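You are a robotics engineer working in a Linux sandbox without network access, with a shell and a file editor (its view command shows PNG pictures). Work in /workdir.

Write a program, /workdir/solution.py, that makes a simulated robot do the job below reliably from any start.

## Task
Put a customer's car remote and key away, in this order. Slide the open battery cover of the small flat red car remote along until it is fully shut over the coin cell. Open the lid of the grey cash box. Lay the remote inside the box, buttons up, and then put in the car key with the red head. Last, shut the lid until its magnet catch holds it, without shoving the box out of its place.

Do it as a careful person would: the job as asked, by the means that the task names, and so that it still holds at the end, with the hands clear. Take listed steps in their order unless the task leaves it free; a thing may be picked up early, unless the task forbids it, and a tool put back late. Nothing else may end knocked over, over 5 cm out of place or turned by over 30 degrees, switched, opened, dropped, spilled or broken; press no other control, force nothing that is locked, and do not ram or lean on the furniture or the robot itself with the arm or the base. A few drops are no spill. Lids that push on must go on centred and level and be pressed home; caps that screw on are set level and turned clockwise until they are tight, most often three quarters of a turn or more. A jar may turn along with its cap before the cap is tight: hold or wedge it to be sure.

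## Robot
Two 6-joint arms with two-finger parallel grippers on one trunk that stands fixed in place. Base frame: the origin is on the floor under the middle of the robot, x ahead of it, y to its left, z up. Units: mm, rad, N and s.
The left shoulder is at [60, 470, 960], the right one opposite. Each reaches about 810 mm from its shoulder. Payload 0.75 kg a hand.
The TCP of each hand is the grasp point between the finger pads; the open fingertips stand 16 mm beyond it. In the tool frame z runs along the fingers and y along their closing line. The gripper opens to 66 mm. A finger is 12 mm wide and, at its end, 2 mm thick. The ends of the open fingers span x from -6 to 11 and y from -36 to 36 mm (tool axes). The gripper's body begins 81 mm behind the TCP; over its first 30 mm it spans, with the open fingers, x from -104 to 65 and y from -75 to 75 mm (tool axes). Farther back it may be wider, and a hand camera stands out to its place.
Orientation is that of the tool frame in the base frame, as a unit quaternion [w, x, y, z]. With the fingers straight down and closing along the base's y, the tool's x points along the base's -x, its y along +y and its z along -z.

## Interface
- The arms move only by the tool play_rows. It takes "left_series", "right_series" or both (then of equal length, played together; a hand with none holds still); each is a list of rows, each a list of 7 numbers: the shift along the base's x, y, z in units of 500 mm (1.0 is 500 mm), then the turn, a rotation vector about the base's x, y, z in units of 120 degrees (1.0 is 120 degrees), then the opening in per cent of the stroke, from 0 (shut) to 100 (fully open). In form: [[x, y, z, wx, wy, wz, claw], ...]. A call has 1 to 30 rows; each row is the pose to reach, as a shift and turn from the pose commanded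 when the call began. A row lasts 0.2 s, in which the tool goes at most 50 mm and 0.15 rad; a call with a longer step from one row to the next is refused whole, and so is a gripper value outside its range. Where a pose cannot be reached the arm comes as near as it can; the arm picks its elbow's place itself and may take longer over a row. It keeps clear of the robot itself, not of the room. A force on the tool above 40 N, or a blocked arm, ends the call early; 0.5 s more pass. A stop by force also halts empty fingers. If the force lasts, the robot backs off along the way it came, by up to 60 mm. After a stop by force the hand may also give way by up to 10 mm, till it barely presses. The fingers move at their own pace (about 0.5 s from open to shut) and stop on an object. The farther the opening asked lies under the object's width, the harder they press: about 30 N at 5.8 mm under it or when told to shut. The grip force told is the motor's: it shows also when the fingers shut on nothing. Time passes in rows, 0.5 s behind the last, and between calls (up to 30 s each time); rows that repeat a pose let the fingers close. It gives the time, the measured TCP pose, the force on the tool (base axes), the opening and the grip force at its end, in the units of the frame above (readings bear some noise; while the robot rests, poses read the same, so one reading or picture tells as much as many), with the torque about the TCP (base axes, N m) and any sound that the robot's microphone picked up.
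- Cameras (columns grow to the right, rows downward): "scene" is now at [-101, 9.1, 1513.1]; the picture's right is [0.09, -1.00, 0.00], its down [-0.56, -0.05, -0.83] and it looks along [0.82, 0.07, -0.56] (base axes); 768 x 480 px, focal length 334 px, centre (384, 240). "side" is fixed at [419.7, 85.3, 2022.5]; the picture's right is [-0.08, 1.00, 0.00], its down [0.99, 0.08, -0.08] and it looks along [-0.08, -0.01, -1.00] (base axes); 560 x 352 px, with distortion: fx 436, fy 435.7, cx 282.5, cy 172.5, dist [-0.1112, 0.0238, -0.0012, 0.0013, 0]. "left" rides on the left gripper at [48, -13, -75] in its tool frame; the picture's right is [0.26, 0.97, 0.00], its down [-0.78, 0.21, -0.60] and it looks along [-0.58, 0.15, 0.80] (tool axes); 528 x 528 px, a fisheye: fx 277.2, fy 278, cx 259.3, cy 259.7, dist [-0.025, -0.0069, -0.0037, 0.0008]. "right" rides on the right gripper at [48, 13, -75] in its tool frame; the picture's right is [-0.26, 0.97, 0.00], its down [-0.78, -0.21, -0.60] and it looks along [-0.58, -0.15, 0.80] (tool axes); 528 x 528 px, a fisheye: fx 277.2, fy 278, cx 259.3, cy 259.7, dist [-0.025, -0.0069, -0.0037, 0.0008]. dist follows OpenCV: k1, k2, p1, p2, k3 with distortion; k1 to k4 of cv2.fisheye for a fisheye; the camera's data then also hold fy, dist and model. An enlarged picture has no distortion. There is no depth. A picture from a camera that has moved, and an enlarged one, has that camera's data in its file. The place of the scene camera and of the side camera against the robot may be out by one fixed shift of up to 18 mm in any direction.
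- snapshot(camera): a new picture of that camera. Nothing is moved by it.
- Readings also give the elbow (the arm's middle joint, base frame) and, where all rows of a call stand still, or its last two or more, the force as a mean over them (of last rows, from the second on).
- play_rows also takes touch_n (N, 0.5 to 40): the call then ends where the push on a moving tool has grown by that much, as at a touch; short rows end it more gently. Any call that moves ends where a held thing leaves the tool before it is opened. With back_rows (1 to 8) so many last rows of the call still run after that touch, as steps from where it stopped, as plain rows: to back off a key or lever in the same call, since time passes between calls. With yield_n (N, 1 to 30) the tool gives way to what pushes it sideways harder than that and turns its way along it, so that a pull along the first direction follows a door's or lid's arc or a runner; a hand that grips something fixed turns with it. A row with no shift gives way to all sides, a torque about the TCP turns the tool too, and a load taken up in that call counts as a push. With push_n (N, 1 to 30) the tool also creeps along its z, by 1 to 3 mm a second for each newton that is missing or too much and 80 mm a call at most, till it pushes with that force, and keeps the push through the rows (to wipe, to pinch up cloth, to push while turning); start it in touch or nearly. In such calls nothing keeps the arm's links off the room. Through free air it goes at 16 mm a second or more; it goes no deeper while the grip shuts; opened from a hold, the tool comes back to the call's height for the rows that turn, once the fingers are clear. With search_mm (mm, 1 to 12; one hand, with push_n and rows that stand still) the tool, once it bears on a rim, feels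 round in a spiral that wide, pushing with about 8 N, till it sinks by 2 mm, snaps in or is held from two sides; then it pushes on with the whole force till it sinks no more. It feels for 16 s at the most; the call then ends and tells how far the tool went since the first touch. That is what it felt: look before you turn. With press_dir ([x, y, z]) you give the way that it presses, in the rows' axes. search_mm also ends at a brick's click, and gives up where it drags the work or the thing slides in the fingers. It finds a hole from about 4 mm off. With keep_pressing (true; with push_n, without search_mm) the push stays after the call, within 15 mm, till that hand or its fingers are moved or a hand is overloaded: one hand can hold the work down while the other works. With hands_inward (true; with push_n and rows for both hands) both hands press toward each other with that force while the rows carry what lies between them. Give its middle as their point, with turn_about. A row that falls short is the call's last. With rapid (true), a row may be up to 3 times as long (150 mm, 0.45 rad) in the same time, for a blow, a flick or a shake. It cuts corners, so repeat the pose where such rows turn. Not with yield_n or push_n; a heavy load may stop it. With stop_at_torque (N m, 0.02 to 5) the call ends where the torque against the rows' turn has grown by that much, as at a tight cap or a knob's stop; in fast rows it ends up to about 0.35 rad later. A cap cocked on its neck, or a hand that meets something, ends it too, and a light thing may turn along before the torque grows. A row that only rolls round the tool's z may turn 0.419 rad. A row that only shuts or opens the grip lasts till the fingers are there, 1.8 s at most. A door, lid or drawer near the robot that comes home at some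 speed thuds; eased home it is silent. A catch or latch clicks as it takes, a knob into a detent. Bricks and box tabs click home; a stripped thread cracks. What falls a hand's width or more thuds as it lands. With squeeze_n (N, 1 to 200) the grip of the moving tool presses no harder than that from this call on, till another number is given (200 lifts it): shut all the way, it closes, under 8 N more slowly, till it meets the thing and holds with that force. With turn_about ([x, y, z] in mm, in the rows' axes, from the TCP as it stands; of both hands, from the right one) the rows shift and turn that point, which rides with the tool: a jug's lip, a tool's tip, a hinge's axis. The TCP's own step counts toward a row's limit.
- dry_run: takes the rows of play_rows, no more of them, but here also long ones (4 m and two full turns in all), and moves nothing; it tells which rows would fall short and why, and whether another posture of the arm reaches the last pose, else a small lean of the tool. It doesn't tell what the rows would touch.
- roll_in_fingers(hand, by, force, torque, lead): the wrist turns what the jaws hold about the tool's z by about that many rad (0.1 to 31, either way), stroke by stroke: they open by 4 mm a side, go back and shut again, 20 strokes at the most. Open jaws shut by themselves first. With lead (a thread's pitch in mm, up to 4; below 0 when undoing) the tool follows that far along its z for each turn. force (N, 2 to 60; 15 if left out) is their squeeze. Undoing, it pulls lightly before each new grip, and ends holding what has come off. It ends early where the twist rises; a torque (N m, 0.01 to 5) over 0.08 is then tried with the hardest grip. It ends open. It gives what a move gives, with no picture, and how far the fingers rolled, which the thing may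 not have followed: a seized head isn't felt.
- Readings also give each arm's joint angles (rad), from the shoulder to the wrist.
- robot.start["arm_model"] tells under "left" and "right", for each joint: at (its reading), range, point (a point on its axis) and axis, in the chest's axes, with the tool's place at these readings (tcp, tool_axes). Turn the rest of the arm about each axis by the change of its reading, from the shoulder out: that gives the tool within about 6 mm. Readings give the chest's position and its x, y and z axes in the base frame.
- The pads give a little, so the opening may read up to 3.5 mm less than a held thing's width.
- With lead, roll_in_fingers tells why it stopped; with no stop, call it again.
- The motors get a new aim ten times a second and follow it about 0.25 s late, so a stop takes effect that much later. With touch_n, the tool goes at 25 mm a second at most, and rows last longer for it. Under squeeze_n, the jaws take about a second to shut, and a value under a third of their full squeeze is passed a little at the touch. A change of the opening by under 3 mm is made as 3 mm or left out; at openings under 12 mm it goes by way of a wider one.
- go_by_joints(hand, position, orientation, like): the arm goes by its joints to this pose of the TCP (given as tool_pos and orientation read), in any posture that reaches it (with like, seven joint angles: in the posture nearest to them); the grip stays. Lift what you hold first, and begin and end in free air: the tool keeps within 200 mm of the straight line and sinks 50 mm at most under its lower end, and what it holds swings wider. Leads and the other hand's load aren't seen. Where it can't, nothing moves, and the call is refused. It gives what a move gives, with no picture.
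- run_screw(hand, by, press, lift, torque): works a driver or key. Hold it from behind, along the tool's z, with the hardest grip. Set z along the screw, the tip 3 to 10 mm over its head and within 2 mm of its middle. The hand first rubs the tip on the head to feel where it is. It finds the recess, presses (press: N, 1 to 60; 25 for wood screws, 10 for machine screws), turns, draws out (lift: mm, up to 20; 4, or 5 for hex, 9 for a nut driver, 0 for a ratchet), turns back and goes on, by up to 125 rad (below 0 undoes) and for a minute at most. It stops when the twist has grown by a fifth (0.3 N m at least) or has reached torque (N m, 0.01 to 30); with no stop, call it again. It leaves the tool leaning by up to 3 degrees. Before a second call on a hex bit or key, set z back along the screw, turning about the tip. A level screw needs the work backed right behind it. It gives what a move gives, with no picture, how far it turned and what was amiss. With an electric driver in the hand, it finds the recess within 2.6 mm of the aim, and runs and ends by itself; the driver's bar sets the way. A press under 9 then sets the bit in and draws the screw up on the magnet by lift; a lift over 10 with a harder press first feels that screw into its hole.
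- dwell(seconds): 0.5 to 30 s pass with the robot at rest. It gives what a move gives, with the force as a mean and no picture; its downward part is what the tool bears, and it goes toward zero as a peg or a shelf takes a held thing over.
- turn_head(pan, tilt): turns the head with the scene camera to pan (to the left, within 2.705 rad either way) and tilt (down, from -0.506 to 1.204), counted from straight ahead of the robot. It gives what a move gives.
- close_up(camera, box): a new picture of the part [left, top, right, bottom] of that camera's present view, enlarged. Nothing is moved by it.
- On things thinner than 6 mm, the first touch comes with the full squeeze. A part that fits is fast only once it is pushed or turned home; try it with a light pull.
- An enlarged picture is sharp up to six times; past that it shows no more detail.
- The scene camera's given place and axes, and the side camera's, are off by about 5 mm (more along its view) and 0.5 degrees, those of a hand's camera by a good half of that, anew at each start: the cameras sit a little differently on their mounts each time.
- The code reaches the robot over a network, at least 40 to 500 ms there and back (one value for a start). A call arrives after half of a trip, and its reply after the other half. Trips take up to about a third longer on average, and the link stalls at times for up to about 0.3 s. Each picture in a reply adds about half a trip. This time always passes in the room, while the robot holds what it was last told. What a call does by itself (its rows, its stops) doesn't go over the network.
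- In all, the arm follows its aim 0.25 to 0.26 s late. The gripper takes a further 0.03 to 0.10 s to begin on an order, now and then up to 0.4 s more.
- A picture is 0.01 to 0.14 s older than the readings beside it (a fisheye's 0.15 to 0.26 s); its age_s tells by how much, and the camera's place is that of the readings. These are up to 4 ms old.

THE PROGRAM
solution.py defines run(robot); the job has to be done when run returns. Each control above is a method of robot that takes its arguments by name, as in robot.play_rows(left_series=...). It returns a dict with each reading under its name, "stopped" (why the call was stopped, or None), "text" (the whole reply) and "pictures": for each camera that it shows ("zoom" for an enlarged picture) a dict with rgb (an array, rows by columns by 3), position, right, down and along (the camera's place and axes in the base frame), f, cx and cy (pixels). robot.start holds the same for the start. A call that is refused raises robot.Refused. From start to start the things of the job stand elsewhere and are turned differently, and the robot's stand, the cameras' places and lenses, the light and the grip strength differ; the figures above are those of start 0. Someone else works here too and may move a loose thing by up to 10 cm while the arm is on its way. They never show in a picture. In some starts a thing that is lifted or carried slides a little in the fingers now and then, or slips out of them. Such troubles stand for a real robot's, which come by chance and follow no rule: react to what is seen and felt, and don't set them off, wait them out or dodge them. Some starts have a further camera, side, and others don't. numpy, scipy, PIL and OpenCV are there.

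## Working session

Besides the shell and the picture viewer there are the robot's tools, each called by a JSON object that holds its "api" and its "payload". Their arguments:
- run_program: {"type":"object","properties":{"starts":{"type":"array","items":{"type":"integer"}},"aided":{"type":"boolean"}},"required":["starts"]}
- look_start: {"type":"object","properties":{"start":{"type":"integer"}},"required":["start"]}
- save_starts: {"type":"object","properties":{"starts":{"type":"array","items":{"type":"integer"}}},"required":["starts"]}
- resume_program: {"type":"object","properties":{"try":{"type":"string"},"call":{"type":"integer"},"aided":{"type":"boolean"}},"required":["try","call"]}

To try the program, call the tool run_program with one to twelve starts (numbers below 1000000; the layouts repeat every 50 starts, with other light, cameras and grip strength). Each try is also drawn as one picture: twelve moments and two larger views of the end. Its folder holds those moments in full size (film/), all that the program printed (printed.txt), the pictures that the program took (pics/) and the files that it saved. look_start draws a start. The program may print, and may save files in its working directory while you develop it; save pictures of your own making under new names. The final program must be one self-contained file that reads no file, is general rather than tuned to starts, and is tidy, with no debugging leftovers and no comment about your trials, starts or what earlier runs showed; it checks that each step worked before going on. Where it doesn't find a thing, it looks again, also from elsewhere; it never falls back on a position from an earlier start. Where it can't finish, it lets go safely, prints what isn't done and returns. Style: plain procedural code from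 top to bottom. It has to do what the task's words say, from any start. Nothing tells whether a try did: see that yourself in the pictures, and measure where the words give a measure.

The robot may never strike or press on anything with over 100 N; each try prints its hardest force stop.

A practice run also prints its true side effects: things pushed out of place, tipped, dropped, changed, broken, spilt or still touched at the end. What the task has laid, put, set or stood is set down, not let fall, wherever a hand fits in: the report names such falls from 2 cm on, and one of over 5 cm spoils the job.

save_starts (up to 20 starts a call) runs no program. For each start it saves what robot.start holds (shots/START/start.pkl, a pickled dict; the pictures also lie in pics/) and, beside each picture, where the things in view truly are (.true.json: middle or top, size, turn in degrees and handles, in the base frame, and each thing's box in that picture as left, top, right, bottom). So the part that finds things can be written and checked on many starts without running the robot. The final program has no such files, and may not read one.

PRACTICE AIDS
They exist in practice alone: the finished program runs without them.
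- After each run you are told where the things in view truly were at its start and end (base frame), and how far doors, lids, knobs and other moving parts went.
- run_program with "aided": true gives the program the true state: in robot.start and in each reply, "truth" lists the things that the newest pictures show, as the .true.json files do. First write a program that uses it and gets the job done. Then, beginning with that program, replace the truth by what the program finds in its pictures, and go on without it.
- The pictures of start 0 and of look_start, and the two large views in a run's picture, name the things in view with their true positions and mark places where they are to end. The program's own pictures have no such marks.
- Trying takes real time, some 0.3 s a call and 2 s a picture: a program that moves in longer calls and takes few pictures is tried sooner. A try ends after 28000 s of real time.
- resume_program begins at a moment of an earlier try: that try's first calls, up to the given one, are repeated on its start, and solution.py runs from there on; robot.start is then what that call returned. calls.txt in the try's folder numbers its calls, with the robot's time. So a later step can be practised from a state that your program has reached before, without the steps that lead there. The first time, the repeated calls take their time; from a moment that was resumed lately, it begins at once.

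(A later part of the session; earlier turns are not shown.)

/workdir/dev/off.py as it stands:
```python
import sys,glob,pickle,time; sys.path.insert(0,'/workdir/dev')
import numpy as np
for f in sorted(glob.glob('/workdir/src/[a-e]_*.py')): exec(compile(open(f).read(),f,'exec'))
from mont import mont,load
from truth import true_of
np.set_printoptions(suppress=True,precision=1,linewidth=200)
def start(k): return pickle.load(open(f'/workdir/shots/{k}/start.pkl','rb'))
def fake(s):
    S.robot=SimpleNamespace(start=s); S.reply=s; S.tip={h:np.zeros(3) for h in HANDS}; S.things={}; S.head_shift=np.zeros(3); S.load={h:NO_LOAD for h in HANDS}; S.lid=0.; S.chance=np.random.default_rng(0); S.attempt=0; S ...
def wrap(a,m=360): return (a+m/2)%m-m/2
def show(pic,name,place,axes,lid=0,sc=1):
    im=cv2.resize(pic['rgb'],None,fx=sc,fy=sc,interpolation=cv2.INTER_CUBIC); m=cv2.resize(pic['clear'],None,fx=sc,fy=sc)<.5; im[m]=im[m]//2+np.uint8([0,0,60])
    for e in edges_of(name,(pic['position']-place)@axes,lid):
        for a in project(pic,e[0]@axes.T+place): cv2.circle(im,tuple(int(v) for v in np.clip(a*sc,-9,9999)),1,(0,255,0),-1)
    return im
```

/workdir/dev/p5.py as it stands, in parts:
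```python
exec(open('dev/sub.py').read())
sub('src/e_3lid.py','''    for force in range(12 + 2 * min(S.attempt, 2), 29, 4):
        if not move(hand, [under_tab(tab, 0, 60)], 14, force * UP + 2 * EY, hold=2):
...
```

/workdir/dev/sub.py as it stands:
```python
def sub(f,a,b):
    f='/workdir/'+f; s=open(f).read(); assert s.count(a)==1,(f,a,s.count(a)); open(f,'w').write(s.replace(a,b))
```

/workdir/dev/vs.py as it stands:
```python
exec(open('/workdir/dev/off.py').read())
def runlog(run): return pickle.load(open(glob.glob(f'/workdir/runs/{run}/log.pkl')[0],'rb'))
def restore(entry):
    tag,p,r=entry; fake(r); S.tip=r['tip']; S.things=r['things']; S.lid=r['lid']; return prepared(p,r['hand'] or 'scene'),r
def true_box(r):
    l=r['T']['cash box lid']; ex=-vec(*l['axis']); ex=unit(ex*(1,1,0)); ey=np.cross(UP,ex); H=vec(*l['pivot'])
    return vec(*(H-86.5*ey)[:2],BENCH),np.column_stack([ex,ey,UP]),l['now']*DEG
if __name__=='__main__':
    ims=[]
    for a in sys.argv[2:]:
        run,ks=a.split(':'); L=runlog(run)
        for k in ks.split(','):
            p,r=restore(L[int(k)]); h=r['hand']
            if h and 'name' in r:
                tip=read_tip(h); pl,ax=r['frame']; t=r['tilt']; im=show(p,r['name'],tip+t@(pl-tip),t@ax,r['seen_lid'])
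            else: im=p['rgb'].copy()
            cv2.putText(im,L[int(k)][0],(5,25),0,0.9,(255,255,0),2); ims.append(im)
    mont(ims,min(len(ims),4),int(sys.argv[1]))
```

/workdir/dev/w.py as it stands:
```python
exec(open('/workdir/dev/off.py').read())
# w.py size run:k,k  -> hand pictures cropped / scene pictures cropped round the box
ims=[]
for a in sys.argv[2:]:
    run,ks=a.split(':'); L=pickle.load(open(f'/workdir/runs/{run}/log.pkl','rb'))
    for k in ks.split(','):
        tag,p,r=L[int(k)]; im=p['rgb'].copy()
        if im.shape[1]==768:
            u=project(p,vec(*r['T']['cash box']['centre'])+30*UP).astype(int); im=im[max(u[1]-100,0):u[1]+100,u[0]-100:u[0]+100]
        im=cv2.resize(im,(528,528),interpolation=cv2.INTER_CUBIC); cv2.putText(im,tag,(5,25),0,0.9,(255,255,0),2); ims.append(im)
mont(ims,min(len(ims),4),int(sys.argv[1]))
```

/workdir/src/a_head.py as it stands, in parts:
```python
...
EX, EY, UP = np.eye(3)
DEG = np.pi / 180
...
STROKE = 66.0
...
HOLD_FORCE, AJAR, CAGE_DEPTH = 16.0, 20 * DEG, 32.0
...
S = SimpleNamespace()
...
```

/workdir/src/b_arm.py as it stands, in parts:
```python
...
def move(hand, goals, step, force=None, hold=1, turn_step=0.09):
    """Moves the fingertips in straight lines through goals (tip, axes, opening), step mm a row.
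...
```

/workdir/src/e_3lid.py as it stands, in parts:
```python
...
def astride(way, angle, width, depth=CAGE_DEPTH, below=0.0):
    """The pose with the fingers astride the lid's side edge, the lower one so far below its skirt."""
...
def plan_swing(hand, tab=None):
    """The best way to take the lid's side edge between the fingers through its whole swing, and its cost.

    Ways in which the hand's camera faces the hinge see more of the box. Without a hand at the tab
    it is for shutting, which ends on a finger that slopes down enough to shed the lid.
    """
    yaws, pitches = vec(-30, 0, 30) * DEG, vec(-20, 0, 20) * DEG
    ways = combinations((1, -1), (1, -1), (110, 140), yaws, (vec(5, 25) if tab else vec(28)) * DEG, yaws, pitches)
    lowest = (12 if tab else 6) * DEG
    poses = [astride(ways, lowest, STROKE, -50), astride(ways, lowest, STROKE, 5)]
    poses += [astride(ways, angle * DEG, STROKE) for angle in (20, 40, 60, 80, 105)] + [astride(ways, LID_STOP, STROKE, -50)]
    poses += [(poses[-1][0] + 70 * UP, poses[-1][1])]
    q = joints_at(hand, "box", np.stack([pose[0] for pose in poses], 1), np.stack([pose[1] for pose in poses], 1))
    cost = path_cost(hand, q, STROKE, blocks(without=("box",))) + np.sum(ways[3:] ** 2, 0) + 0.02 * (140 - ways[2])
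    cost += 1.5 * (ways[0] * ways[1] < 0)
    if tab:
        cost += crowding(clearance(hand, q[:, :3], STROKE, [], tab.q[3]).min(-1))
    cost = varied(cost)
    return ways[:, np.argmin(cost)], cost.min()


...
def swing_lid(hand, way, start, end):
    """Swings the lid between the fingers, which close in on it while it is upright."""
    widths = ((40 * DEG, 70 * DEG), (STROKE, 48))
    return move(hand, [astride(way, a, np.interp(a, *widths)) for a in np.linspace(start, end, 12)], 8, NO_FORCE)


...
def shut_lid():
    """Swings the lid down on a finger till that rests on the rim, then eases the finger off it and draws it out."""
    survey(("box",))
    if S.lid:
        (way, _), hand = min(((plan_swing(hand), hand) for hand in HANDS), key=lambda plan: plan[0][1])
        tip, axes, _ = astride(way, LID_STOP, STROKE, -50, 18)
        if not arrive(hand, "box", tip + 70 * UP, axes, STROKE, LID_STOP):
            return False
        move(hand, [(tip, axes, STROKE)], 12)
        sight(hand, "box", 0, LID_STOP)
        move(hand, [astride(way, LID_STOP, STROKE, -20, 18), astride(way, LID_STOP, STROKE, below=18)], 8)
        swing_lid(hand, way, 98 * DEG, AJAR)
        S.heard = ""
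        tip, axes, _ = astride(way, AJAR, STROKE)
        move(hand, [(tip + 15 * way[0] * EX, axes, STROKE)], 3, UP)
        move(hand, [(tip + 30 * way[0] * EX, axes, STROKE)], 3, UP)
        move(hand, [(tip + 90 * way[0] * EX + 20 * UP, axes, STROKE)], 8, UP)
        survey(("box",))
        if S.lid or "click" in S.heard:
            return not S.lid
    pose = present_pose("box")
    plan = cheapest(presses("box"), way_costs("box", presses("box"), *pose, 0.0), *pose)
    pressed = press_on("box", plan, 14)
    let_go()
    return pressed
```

{"api": "resume_program", "payload": {"try": "053_start69", "call": 239, "aided": true}}

```text
start 69: the program ran to its end; ended at 523 s after 34 calls; force stops 0; side effects: cash box was pushed out of place; picture: runs/055_start69/film.png
truly, at the start (base frame, mm): red car remote battery cover middle [326.0, -20.0, 894.0], slid to 24.0 (shut 0.0, open 24.0); cash box lid middle [455.0, 33.0, 956.0], turned to -0.0 degrees (shut 0.0, open 105.0); red car remote middle [326.0, -21.0, 886.0], turned 178.0 degrees; car key middle [561.0, 278.0, 883.0], turned -80.0 degrees; blister pack middle [451.0, 429.0, 884.0], turned -88.0 degrees; blister pack middle [450.0, 519.0, 884.0], turned -87.0 degrees; blister pack middle [451.0, 609.0, 884.0], turned -91.0 degrees; access card middle [497.0, -372.0, 883.0], turned -91.0 degrees; battery pack middle [520.0, -620.0, 906.0], turned -82.0 degrees; card tray middle [530.0, -320.0, 886.0], turned -90.0 degrees; access card middle [563.0, -372.0, 883.0], turned -89.0 degrees; access card middle [497.0, -268.0, 883.0], turned -91.0 degrees; battery pack middle [510.0, -730.0, 906.0], turned -95.0 degrees; access card middle [563.0, -268.0, 883.0], turned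 -90.0 degrees
truly, at the end (base frame, mm): red car remote battery cover middle [423.0, 3.0, 898.0], slid to 0.0 (shut 0.0, open 24.0); cash box lid middle [398.0, 60.0, 956.0], turned to -0.0 degrees (shut 0.0, open 105.0); red car remote middle [415.0, 23.0, 890.0], turned -159.0 degrees; cash box top [396.0, 59.0, 884.0], turned 121.0 degrees; car key middle [370.0, 110.0, 887.0], turned -139.0 degrees; blister pack middle [450.0, 519.0, 884.0], turned -87.0 degrees; blister pack middle [451.0, 429.0, 884.0], turned -88.0 degrees; blister pack middle [451.0, 609.0, 884.0], turned -91.0 degrees; access card middle [497.0, -372.0, 883.0], turned -91.0 degrees; battery pack middle [520.0, -620.0, 906.0], turned -82.0 degrees; card tray middle [530.0, -320.0, 886.0], turned -90.0 degrees; access card middle [563.0, -372.0, 883.0], turned -89.0 degrees; access card middle [497.0, -268.0, 883.0], turned -91.0 degrees; battery pack middle [510.0, -730.0, 906.0], turned -95.0 degrees; access card middle [563.0, -268.0, 883.0], turned -90.0 degrees
truly, parts that move: red car remote battery cover slides from 0 (shut) to 24 (open) mm: 24 at the start, 0 to 24 on the way, 0 at the end; cash box lid turns from 0 (shut) to 105 (open) degrees: -0 at the start, -0 to 105 on the way, -0 at the end; heat sealer arm turns from 0 (shut) to 28 (open) degrees: -0 at the start, -0 to -0 on the way, -0 at the end; red car remote unlock button slides from 0 (shut) to 2 (open) mm: -0 at the start, -0 to -0 on the way, -0 at the end; red car remote lock button slides from 0 (shut) to 2 (open) mm: -0 at the start, -0 to -0 on the way, -0 at the end; electronics bench cards drawer slides from 0 (shut) to 330 (open) mm: 0 at the start, 0 to 0 on the way, 0 at the end; label printer print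 button slides from 0 (shut) to 2 (open) mm: -0 at the start, -0 to -0 on the way, -0 at the end
510 HEARD click; 523 == shut-box True [396 59 121]
```

```bash
cd /workdir && d=$(ls -d runs/* | tail -1); echo $d; cut -c1-130 $d/log.txt | tail -n 14; python3 dev/w.py 480 055_start69:10,12,14,16
```

```text
runs/055_start69
  499     trace#7 [0. 0.] yaw 120.7 lid 105.0
  508  move l at [ 82.5 -59.5 114.3] w65.9 g1 F[15  2 -2] e [ 1.1 -1.4 -9.1]
  508     trace#9 [ 0.3 -1.4] yaw 120.7 lid 13.9
  510  move l at [ 97.5 -59.4 120.9] w65.9 g1 F[-16  -3  -9] e [ 1.1 -1.3 -2.5]
  510     trace#11 [ 0.3 -1.4] yaw 120.7 lid 14.5
  510 HEARD click
  512  move l at [112.2 -60.6 125. ] w65.8 g0 F[-12  -1  -6] e [ 0.8 -2.5  1.5]
  512     trace#13 [ 0.3 -1.4] yaw 120.7 lid -0.0
  514  move l at [173.6 -60.2 146.6] w65.8 g0 F[-15   1  -4] e [ 2.2 -2.1  3.2]
  514     trace#15 [ 0.3 -1.4] yaw 120.7 lid -0.0
  523  travel l e [-2.5  7.2 -2.7] q [0.0, -0.14, 1.39, 0.0, 1.89, 0.0]
  523     trace#17 [ 0.3 -1.4] yaw 120.7 lid -0.0
  523 survey#19 @273 {'b': [391, 56, 121]} lid 0 | lid -0.0 piv [323.0, 15.0, 934.0] cov 0.0 rem [415.0, 23.0, 890.0] key [370.0, 
  523 == shut-box True [396 59 121]
```

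View /workdir/v/m.png

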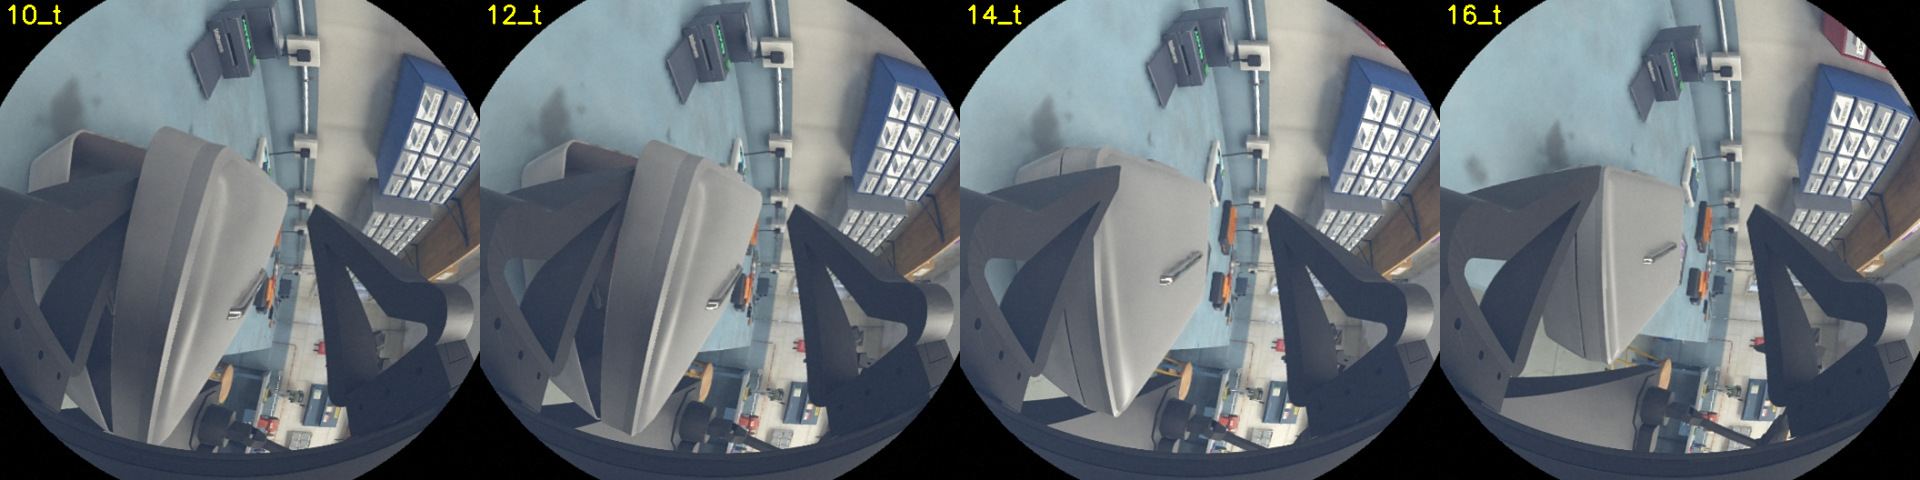

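```bash
cd /workdir && cat > /tmp/ed.py <<'EOF'
exec(open('dev/sub.py').read())
sub('src/e_3lid.py','''        swing_lid(hand, way, 98 * DEG, AJAR)
        S.heard = ""
        tip, axes, _ = astride(way, AJAR, STROKE)
        move(hand, [(tip + 15 * way[0] * EX, axes, STROKE)], 3, UP)
        move(hand, [(tip + 30 * way[0] * EX, axes, STROKE)], 3, UP)
        move(hand, [(tip + 90 * way[0] * EX + 20 * UP, axes, STROKE)], 8, UP)
''','''        out, last = way[0] * EX, AJAR * 140 / way[2]
        swing_lid(hand, way, 98 * DEG, last)
        S.heard = ""
        tip, axes, _ = astride(way, last, STROKE)
        move(hand, [(tip + 25 * out, axes, STROKE), (tip + 90 * out + 20 * UP, axes, STROKE)], 5, UP)
''')
sub('src/e_3lid.py','''Swings the lid down on a finger till that rests on the rim, then eases the finger off it and draws it out."""''','''Swings the lid nearly shut on a finger, which stays clear of the rim, and draws that out for the catch to take it."""''')
sub('src/e_3lid.py','''    lowest = (12 if tab else 6) * DEG
    poses = [astride(ways, lowest, STROKE, -50), astride(ways, lowest, STROKE, 5)]
''','''    poses = [astride(ways, 12 * DEG, STROKE, -50), astride(ways, 12 * DEG, STROKE, 5)]
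''')
EOF
python3 /tmp/ed.py; grep -h -B1 " ajar " runs/053_start57/log.txt runs/053_start76/log.txt runs/053_start69/log.txt | grep -v '^--' | cut -c1-120; python3 dev/vs.py 440 053_start57:22,42,60 053_start76:21 053_start69:30,39 053_start50:38,39
```

```text
  158 sight#22 box ok q0.78 lid22 d [ 2.4  7.1 -6.4] tilt [-2.9 -2.3  0. ] tip [152.5 -28.9 116.8]
  158 ajar 0 lid 22.7
  261 sight#32 box ok q0.44 lid16 d [ 15.2   9.7 -13.5] tilt [-4.5 -3.7  0. ] tip [160.1 -39.4 116.4]
  261 ajar 0 lid -0.0
  362 sight#42 box ok q0.79 lid24 d [-0.4  4.4 -7.4] tilt [-1.  -2.7  0. ] tip [153.4 -35.9 118.9]
  362 ajar 0 lid 24.2
  552 sight#60 box ok q0.63 lid21 d [ 4.8  4.6 -2.2] tilt [-1.7 -1.7  0. ] tip [144.2 -32.5 126. ]
  552 ajar 21 lid 22.3
  131 sight#21 box ok q0.82 lid23 d [-23.3  18.9  -7.3] tilt [-2.4  1.7  0. ] tip [155.9 -28.6 119.6]
  131 ajar 0 lid 23.3
  226 sight#31 box ok q0.83 lid22 d [-23.4  21.8  -8.5] tilt [-1.4  0.8  0. ] tip [155.1 -28.  117.8]
  226 ajar 0 lid 21.8
  321 sight#41 box ok q0.71 lid22 d [-12.9  12.6  -6.6] tilt [-2.5  0.9  0. ] tip [145.3 -22.9 124.8]
  321 ajar 22 lid 23.1
  217 sight#30 box NONE q0.37 lid14 d [4.8 1.3 6.9] tilt [2.2 2.8 0. ] tip [-154.8  -26.8  120.5]
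  217 ajar 0 lid -0.0
  363 sight#48 box ok q0.60 lid21 d [2.5 1.4 6.2] tilt [2.4 2.7 0. ] tip [-142.1  -25.7  128.5]
  363 ajar 21 lid 20.6
```

View /workdir/v/m.png

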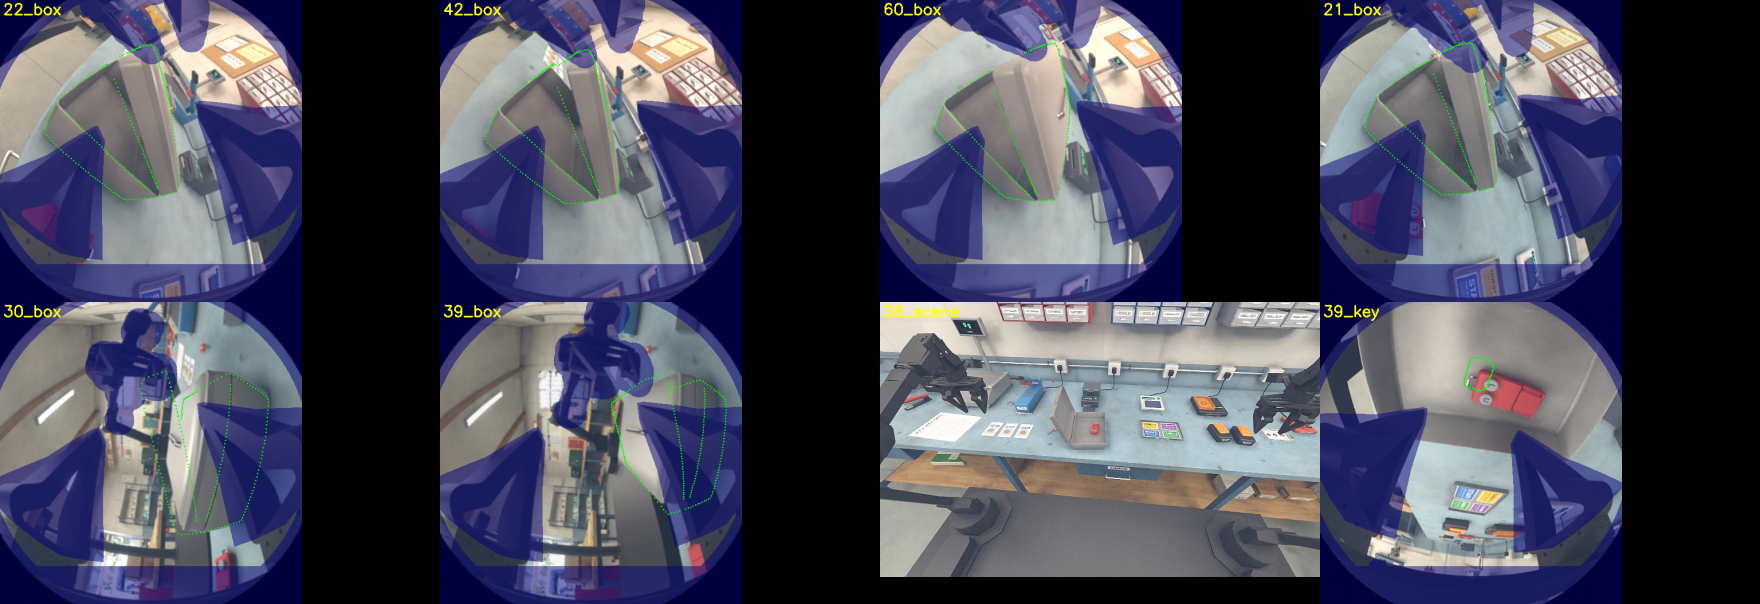

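```bash
cd /workdir && wc -l src/*.py && cat src/a_head.py src/b_arm.py
```

```text
  124 src/a_head.py
  283 src/b_arm.py
  344 src/c_see.py
  133 src/d_find.py
  236 src/e_1move.py
   56 src/e_2cover.py
  226 src/e_3lid.py
   35 src/e_4stow.py
   63 src/e_5job.py
 1500 total
"""Shut the remote's battery cover, lay remote and key in the cash box, shut the box.

Units are mm, rad and N. The pose of a hand is that of the point midway between its
fingertips. The pose of a thing is the middle of its underside and its axes.
"""
import itertools
import re
from types import SimpleNamespace

import cv2
import numpy as np
from scipy.ndimage import gaussian_filter, gaussian_filter1d, map_coordinates
from scipy.optimize import least_squares
from scipy.spatial.transform import Rotation

EX, EY, UP = np.eye(3)
DEG = np.pi / 180
NO_FORCE, NO_LOAD = np.zeros(3), np.zeros((0, 4))
HANDS = ("left", "right")
OTHER = {"left": "right", "right": "left"}

# The arms. Joint angles are: swing, upper arm from upright, elbow, forearm roll, wrist, tool roll.
SHOULDER = {"left": np.array([60.0, 470, 960]), "right": np.array([60.0, -470, 960])}
UPPER_ARM, FOREARM, WRIST_TO_TCP = 305.9, 300.0, 200.0
JOINT_LOW = np.array([-2.9, -1.2, 0.3, -2.9, 0.25, -2.97])
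JOINT_HIGH = np.array([2.9, 1.39, 2.75, 2.9, 2.12, 2.97])
STIFFNESS = np.array([150.0, 150, 270, 40, 40, 20]) * 1000
HOME = np.array([0.0, -0.14, 1.39, 0.0, 1.89, 0.0])
STROKE = 66.0

# A finger and the rest of the hand as balls (x, y, z, radius) in tool axes, from the fingertip.
FINGER_BALLS = np.array([
    (3.5, 1, -1.5, 1.5), (-3.5, 1, -1.5, 1.5), (4, 4, -15, 4.5), (-6, 4, -15, 4.5), (4, 8, -30, 8), (-8, 8, -30, 8),
    (10, 11, -50, 11), (-11, 11, -50, 11), (16, 13, -70, 12), (-16, 13, -70, 12), (11, 13, -88, 12), (-11, 13, -88, 12)])
HAND_BALLS = np.array(
    [(x, y, -109, 14) for x in (-12, 10) for y in (-62, -37, -12, 12, 37, 62)]
    + [(x, y, z, r) for x, z, r in ((54, -100, 13), (33, -104, 7), (-82, -150, 15), (-103, -139, 15)) for y in (-12, 12)]
    + [(-52, 0, -148, 16), (-3, 0, -145, 32), (-3, 0, -185, 32), (0, 0, -216, 35)], float)
FOREARM_BALLS = np.array([(50, 40), (100, 40), (150, 28), (200, 28), (250, 30), (300, 40)], float)

# The bench and the things. The box's y points to its hinge, the remote's to its coin cell,
# the key's x along its blade from the middle of its head.
BENCH = 880.0
BOX_X, BOX_Y, RIM, LID_TOP, FLOOR = 125.0, 84.0, 53.5, 80.0, 4.0
HINGE = np.array([0.0, 86.5, 54.0])
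LID_STOP = 105 * DEG
TAB_X, TAB_Z = 35.0, 56.0
LOCK, LOCK_RADIUS = np.array([0.0, -86, 31.5]), 10.8
HEIGHT = {"remote": 13.0, "key": 7.0}
WIDTH = {"remote": 40.0, "key": 26.0, "box": 9.0}
BLOCK = {"remote": ((0, -5, 9), (20, 45, 9)), "key": ((20, 0, 3.5), (39, 13, 3.5))}

# How the lid is worked: the press on the rim, the angle at which the hands take over from each other,
# and how far the fingers reach in past its side edge.
HOLD_FORCE, AJAR, CAGE_DEPTH = 16.0, 20 * DEG, 32.0

# The height at which things are carried, and what a detour has to save in the costs of the plans.
CARRY, DETOUR = 78.0, 6.0

S = SimpleNamespace()


class Stuck(Exception):
    """A step that can't be finished."""


# ---------------------------------------------------------------- geometry

def vec(*values):
    return np.array(values, float)


def norm(v):
    return np.linalg.norm(v, axis=-1)


def unit(v):
    return v / (norm(v)[..., None] + 1e-12)


def turn(rotvec):
    return Rotation.from_rotvec(rotvec).as_matrix()


def rotvec_of(axes):
    return Rotation.from_matrix(axes).as_rotvec()


def about(axis, angle):
    """Rotation matrices about the x, y or z axis (0, 1 or 2), for any shape of angle."""
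    i, j = (axis + 1) % 3, (axis + 2) % 3
    m = np.zeros(np.shape(angle) + (3, 3))
    m[..., axis, axis] = 1
    m[..., i, i] = m[..., j, j] = np.cos(angle)
    m[..., j, i] = np.sin(angle)
    m[..., i, j] = -np.sin(angle)
    return m


def apply(axes, v):
    return (axes @ np.asarray(v, float)[..., None])[..., 0]


def tool_axes(along, closing):
    """Tool axes with the fingers along one direction, closing as near as can be along another."""
    z = unit(along)
    y = unit(closing - z * np.sum(z * closing, -1, keepdims=True))
    return np.stack(np.broadcast_arrays(np.cross(y, z), y, z), -1)


def yaw_of(axes):
    return np.arctan2(axes[1, 0] - axes[0, 1], axes[0, 0] + axes[1, 1])


def on_lid(points, angle):
    """Where points of the shut lid lie in the box's frame with the lid opened by angle."""
    return HINGE + apply(about(0, -np.asarray(angle)), np.asarray(points, float) - HINGE)


def combinations(*choices):
    """One array for each of the choices, which together run through all combinations."""
    return np.array(list(itertools.product(*choices)), float).T


# ---------------------------------------------------------------- moving the arms

def joints_for(hand, tip, axes):
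    """Joint angles for fingertip poses; where one is out of reach the elbow comes out straight."""
    wrist = tip - apply(axes, S.tip[hand] + WRIST_TO_TCP * UP) - SHOULDER[hand]
    swing = np.arctan2(wrist[..., 1], wrist[..., 0])
    lean = np.arctan2(norm(wrist[..., :2]), wrist[..., 2])
    d = np.clip(norm(wrist), 10, UPPER_ARM + FOREARM - 0.05)
    upper = lean - np.arccos((UPPER_ARM ** 2 + d * d - FOREARM ** 2) / (2 * UPPER_ARM * d))
    lower = lean + np.arccos((FOREARM ** 2 + d * d - UPPER_ARM ** 2) / (2 * FOREARM * d))
    m = about(1, -lower) @ about(2, -swing) @ axes
    return np.stack([swing, upper, lower - upper, np.arctan2(m[..., 1, 2], m[..., 0, 2]),
                     np.arccos(np.clip(m[..., 2, 2], -1, 1)), np.arctan2(m[..., 2, 1], -m[..., 2, 0])], -1)


def links(hand, q):
    """Elbow, wrist and tool axes at these joint angles."""
    base = about(2, q[..., 0])
    lower = base @ about(1, q[..., 1] + q[..., 2])
    elbow = SHOULDER[hand] + UPPER_ARM * (base @ about(1, q[..., 1]))[..., 2]
    return elbow, elbow + FOREARM * lower[..., 2], lower @ about(2, q[..., 3]) @ about(1, q[..., 4]) @ about(2, q[..., 5])


def pose_at(hand, q):
    _, wrist, axes = links(hand, q)
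    return wrist + apply(axes, S.tip[hand] + WRIST_TO_TCP * UP), axes


def tcp_pose(hand, tip, axes):
    return tip - axes @ S.tip[hand], axes


def read_pose(hand):
    w, x, y, z = S.reply[hand + "_orientation"]
    axes = Rotation.from_quat([x, y, z, w]).as_matrix()
    return vec(*S.reply[hand + "_tool_pos"]) + axes @ S.tip[hand], axes


def read_tip(hand):
    return read_pose(hand)[0]


def read_joints(hand):
    return joints_for(hand, *read_pose(hand))


def read_width(hand):
    return S.reply[hand + "_width"]


def between(start, goals, step, turn_step):
    """Poses (tip, axes, opening) through the goals, no farther apart than the steps."""
    poses = []
    for goal in goals:
        (p, axes, width), (p2, axes2, width2) = start, goal
        w = rotvec_of(axes2 @ axes.T)
        n = int(max(norm(p2 - p) / step, norm(w) / turn_step)) + 1
        poses += [(p + (p2 - p) * k, turn(w * k) @ axes, width + (width2 - width) * k) for k in np.arange(1, n + 1) / n]
        start = goal
    return poses


def play(hand, joints, widths, hold, rapid):
    """Commands these joint angles and openings, one a row. False if the robot stopped early."""
    pace = 3 if rapid else 1
    poses = between(S.command[hand], zip(*tcp_pose(hand, *pose_at(hand, joints)), widths), 48 * pace, 0.145 * pace)
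    poses += poses[-1:] * hold
    while poses:
        p0, axes0, _ = begun = S.command[hand]
        count = 1
        while count < min(30, len(poses)) and norm(rotvec_of(poses[count][1] @ axes0.T)) < 2:
            count += 1
        part, poses = poses[:count], poses[count:]
        rows = [np.r_[(p - p0) / 500, rotvec_of(a @ axes0.T) / (120 * DEG), min(100 * w / STROKE, 100) * (w > 12)].tolist()
                for p, a, w in part]
        S.reply = S.robot.play_rows(**{hand + "_series": rows}, rapid=rapid)
        S.heard += " " + str(S.reply.get("heard"))
        S.command[hand] = part[-1]
        short = re.search(r"out of reach.*?row (\d+).*?short by ([\d.]+) mm", S.reply["text"])
        if S.reply["stopped"] and "commanded pose" in S.reply["stopped"]:
            for each in HANDS:
                S.command[each], S.force[each] = (*tcp_pose(each, *read_pose(each)), S.command[each][2]), NO_FORCE
            return False
        if short:
            last, (p, axes, width) = ([begun] + part)[int(short[1]) - 1:int(short[1]) + 1]
            S.command[hand] = (p - float(short[2]) * unit(p - last[0]), axes, width)
            return False
    return True


def give(hand, q, force):
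    """How far the soft joints must be commanded past q for the fingertips to push with force."""
    moved = pose_at(hand, q[..., None, :] + 1e-4 * np.eye(6))[0] - pose_at(hand, q)[0][..., None, :]
    return apply(moved / 1e-4, force) / STIFFNESS


def learn_lag(hand, before, command, direction, moving):
    """Updates each joint's sag and friction from where it came to rest (a Kalman step)."""
    lag, spread = S.lag[hand]
    now = read_joints(hand)
    travelled = np.abs(now - before)
    for j in range(6):
        spread[j] += np.diag([(0.01 * travelled[[1, 2, 4, j]].sum()) ** 2 + 1e-7, 1e-7])
        if moving[j] and direction[j] * (now[j] - before[j]) > 0.006:
            h = vec(1, -direction[j])
            gain = spread[j] @ h / (h @ spread[j] @ h + 2e-6)
            lag[j] += gain * np.clip(now[j] - command[j] - h @ lag[j], -0.015, 0.015)
            spread[j] -= np.outer(gain, h @ spread[j])


def follow(hand, joints, widths, force=None, hold=1, rapid=False):
    """Runs through joint angles, commanding past them for sag, friction and the force wanted.

    Without a force the move is taken to be through free air, and the lag is learnt from it.
    """
    lag = S.lag[hand][0]
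    before = read_joints(hand)
    joints = np.unwrap(np.vstack([before, joints]), axis=0)[1:]
    change = joints - np.vstack([before, before, before, joints])[:len(joints)]
    direction = np.sign(change) * (np.abs(change) > 0.001)
    wanted = NO_FORCE if force is None else force
    share = np.minimum(np.arange(1, len(joints) + 1) / min(len(joints), 4), 1)[:, None]
    forces = S.force[hand] + (wanted - S.force[hand]) * share
    command = joints - lag[:, 0] + direction * lag[:, 1] + give(hand, joints, forces)
    command = np.clip(command, JOINT_LOW - (0, 0, 0.18, 0.1, 0.2, 0.06), JOINT_HIGH + (0, 0.02, 0.05, 0.1, 0.06, 0.06))
    S.force[hand] = wanted
    done = play(hand, command, widths, hold, rapid)
    if done and force is None:
        learn_lag(hand, before, command[-1], direction[-1], np.abs(change[-1]) > 0.006)
    return done


def in_frame(hand):
    """The pose of a hand in the frame of the thing that it works on."""
    (place, frame), (tip, axes) = S.frame[hand], read_pose(hand)
    return (tip - place) @ frame, frame.T @ S.tilt[hand].T @ axes


def move(hand, goals, step, force=None, hold=1, turn_step=0.09):
    """Moves the fingertips in straight lines through goals (tip, axes, opening), step mm a row.

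    Goals and force are given in the frame of the thing that the hand works on.
    """
    place, frame = S.frame[hand]
    start = (*read_pose(hand), S.command[hand][2])
    goals = [(place + frame @ tip, S.tilt[hand] @ frame @ axes, width) for tip, axes, width in goals]
    tips, axes, widths = map(np.array, zip(*between(start, goals, step, turn_step)))
    return follow(hand, joints_for(hand, tips, axes), widths, None if force is None else frame @ force, hold, step > 50)


def stay(hand, width, rows, force=NO_FORCE):
    """Keeps the fingertips where they are, with the joints relaxed, while opening and force change."""
    widths = np.linspace(S.command[hand][2], width, rows + 1)[1:]
    return follow(hand, np.tile(read_joints(hand), (rows, 1)), widths, S.frame[hand][1] @ force, 2)


def shift(hand, by, step):
    """Moves the fingertips by a vector from where they are, out of whatever they touch."""
    tip, axes = in_frame(hand)
    return move(hand, [(tip + by, axes, S.command[hand][2])], step, NO_FORCE)


# ---------------------------------------------------------------- keeping clear

def arm_balls(hand, q, width):
    """Middles and radii of the balls that make up an arm, and how far each lies behind the fingertips."""
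    elbow, wrist, axes = links(hand, q)
    balls = np.vstack([FINGER_BALLS, FINGER_BALLS * [1, -1, 1, 1], HAND_BALLS, S.load[hand]])
    side = np.r_[np.repeat([0.5, -0.5], len(FINGER_BALLS)), np.zeros(len(balls) - 2 * len(FINGER_BALLS))]
    local = balls[:, :3] + np.asarray(width)[..., None, None] * side[:, None] * EY + S.tip[hand] + WRIST_TO_TCP * UP
    middles = wrist[..., None, :] + local @ np.swapaxes(axes, -1, -2)
    forearm = wrist[..., None, :] + FOREARM_BALLS[:, :1] * unit(elbow - wrist)[..., None, :]
    return (np.concatenate([middles, forearm], -2), np.r_[balls[:, 3], FOREARM_BALLS[:, 1]],
            np.r_[np.abs(balls[:, 2]), np.full(len(FOREARM_BALLS), 216.0)])


def blocks(lid=None, without=()):
    """What stands on the bench as blocks (middle, axes, half size), with the lid at this angle."""
    lid = S.lid if lid is None else lid
    found = [(vec(1000, 0, BENCH), np.eye(3), vec(290, 2000, 110))]
    for name, (place, axes) in S.things.items():
        if name in without:
            continue
        if name != "box":
            found.append((place + axes @ BLOCK[name][0], axes, vec(*BLOCK[name][1])))
            continue
        for side in (1, -1):
            found.append((place + axes @ vec(side * (BOX_X - 4), 0, RIM / 2), axes, vec(4, BOX_Y, RIM / 2)))
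            found.append((place + axes @ vec(0, side * (BOX_Y - 4), RIM / 2), axes, vec(BOX_X, 4, RIM / 2)))
        for middle, half in (((0, 0, 67), (BOX_X, BOX_Y, 13)), ((0, 0, 85), (54, 4, 5)), ((0, -87, 60), (TAB_X, 4, 4))):
            found.append((place + axes @ on_lid(middle, lid), axes @ about(0, -lid), vec(*half)))
    return found


def gap_to(points, obstacles):
    gap = np.full(points.shape[:-1], np.inf)
    for middle, axes, half in obstacles:
        beyond = np.abs((points - middle) @ axes) - half
        gap = np.minimum(gap, norm(np.maximum(beyond, 0)) + np.minimum(beyond.max(-1), 0))
    return gap


def clearance(hand, q, width, obstacles, other=None, touching=0.0):
    """The least gap round the arm, as a share of the gap that each of its parts should keep.

    The last touching mm of the fingers are left out; other is the other arm's joint angles.
    """
    middles, radii, behind = arm_balls(hand, q, width)
    gap = gap_to(middles, obstacles) - radii
    if other is not None:
        theirs, their_radii, _ = arm_balls(OTHER[hand], other, STROKE / 2)
        apart = np.sum(middles ** 2, -1)[..., None] - 2 * middles @ theirs.T + np.sum(theirs ** 2, -1)
        gap = np.minimum(gap, (np.sqrt(np.maximum(apart, 0)) - their_radii).min(-1) - radii - 12)
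    above = middles[..., 2] - radii - BENCH - np.where(behind > 80, 6, -3)
    return (np.minimum(gap, above) / (3 + 0.09 * behind))[..., behind > touching].min(-1)


def strain(q):
    """A cost for joint angles near their limits and for a stretched arm, very high past the limits."""
    inside = np.minimum(q - JOINT_LOW, JOINT_HIGH - q)
    cost = np.sum(np.maximum(0.3 - inside, 0) ** 2, -1) * 12 + np.maximum(1.1 - q[..., 2], 0) ** 2 * 8
    return cost + 100 * np.sum((inside < 0) * (1 - inside), -1)


def crowding(clear):
    """A cost for a small clearance, very high where the arm may well touch."""
    return np.maximum(1.6 - clear, 0) ** 2 * 2 + 100 * (clear < 0.3)


def joints_at(hand, name, tips, axes):
    """Joint angles for poses given in a thing's frame."""
    place, frame = S.things[name]
    return joints_for(hand, place + tips @ frame.T, frame @ axes)


def path_cost(hand, q, width, obstacles, other=None, touching=0.0):
    """Cost of runs of joint angles; the last but one axis runs along each."""
    cost = strain(q).max(-1) + 100 * (np.abs(np.diff(q, axis=-2)).max((-1, -2)) > 1.2)
    worth = cost < cost.min() + 30
    width = np.broadcast_to(width, q.shape[:-1])
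    cost[worth] += crowding(clearance(hand, q[worth], width[worth], obstacles, other, touching).min(-1))
    cost[~worth] += 100
    return cost


def varied(cost):
    """Costs with some chance added after a failed attempt, so that the next goes another way."""
    return cost + S.chance.random(np.shape(cost)) * min(S.attempt, 2)


def travel(hand, goal, width, obstacles=None):
    """Takes a hand through free air to these joint angles, bulging its way as far as is needed to keep clear."""
    start = read_joints(hand)
    swing, rise, draw, abrupt = combinations((0, -0.3, 0.3), (0, 0.1, 0.2, 0.35, 0.55, 0.8), (0, 0.3, 0.7), (2.5, 6))
    bulge = np.column_stack([swing, -rise - draw / 2, draw, 0 * draw, 0 * draw, 0 * draw])
    t = np.linspace(0, 1, 25)
    progress = np.clip(0.5 + (t - 0.5) * (1 + abrupt[:, None] / 20), 0, 1)
    ways = start + progress[..., None] * (goal - start) + np.minimum(abrupt[:, None] * np.minimum(t, 1 - t), 1)[..., None] * bulge[:, None]
    clear = clearance(hand, ways, width, obstacles or blocks(), read_joints(OTHER[hand]))
    crowded = np.maximum(np.minimum(3, np.minimum(clear[:, :1] + 12 * t, clear[:, -1:] + 12 * (1 - t))) - clear, 0) ** 2
    inside = np.all((ways[..., :3] > JOINT_LOW[:3]) & (ways[..., :3] < JOINT_HIGH[:3]) | (bulge[:, None, :3] == 0), (1, 2))
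    way = ways[np.argmin(crowded.max(1) + 2 * rise + np.abs(swing) + draw + 100 * ~inside)]
    rows = np.r_[0, np.cumsum(np.max(np.abs(np.diff(way, axis=0)) / vec(0.07, 0.07, 0.09, 0.13, 0.13, 0.14), 1) + 1e-6)]
    at = np.linspace(0, rows[-1], int(rows[-1] * (1.6 if len(S.load[hand]) else 1)) + 3)[1:]
    joints = np.column_stack([np.interp(at, rows, q) for q in way.T])
    return follow(hand, joints, np.linspace(S.command[hand][2], width, len(joints)), hold=2)


def go_home(hand):
    """Takes a hand out of the way, clear of the lid whether that is open or shut."""
    if np.abs(read_joints(hand) - HOME).max() > 0.1:
        travel(hand, HOME, STROKE, blocks() + blocks(0.0 if S.lid else None))
    tip, axes = pose_at(hand, HOME)
    if 25 < norm(read_tip(hand) - tip) < 120:
        place, (x, y, z, w) = tcp_pose(hand, tip, axes)[0], Rotation.from_matrix(axes).as_quat().tolist()
        S.reply = S.robot.go_by_joints(hand=hand, position=place.tolist(), orientation=[w, x, y, z])
        S.command[hand] = (place, axes, S.command[hand][2])


def approach(hand, name, tip, axes, width):
    """Travels to a pose in a thing's frame, and makes that the thing which the hand works on."""
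    S.frame[hand], S.tilt[hand] = S.things[name], np.eye(3)
    return travel(hand, joints_at(hand, name, tip, axes), width)
```

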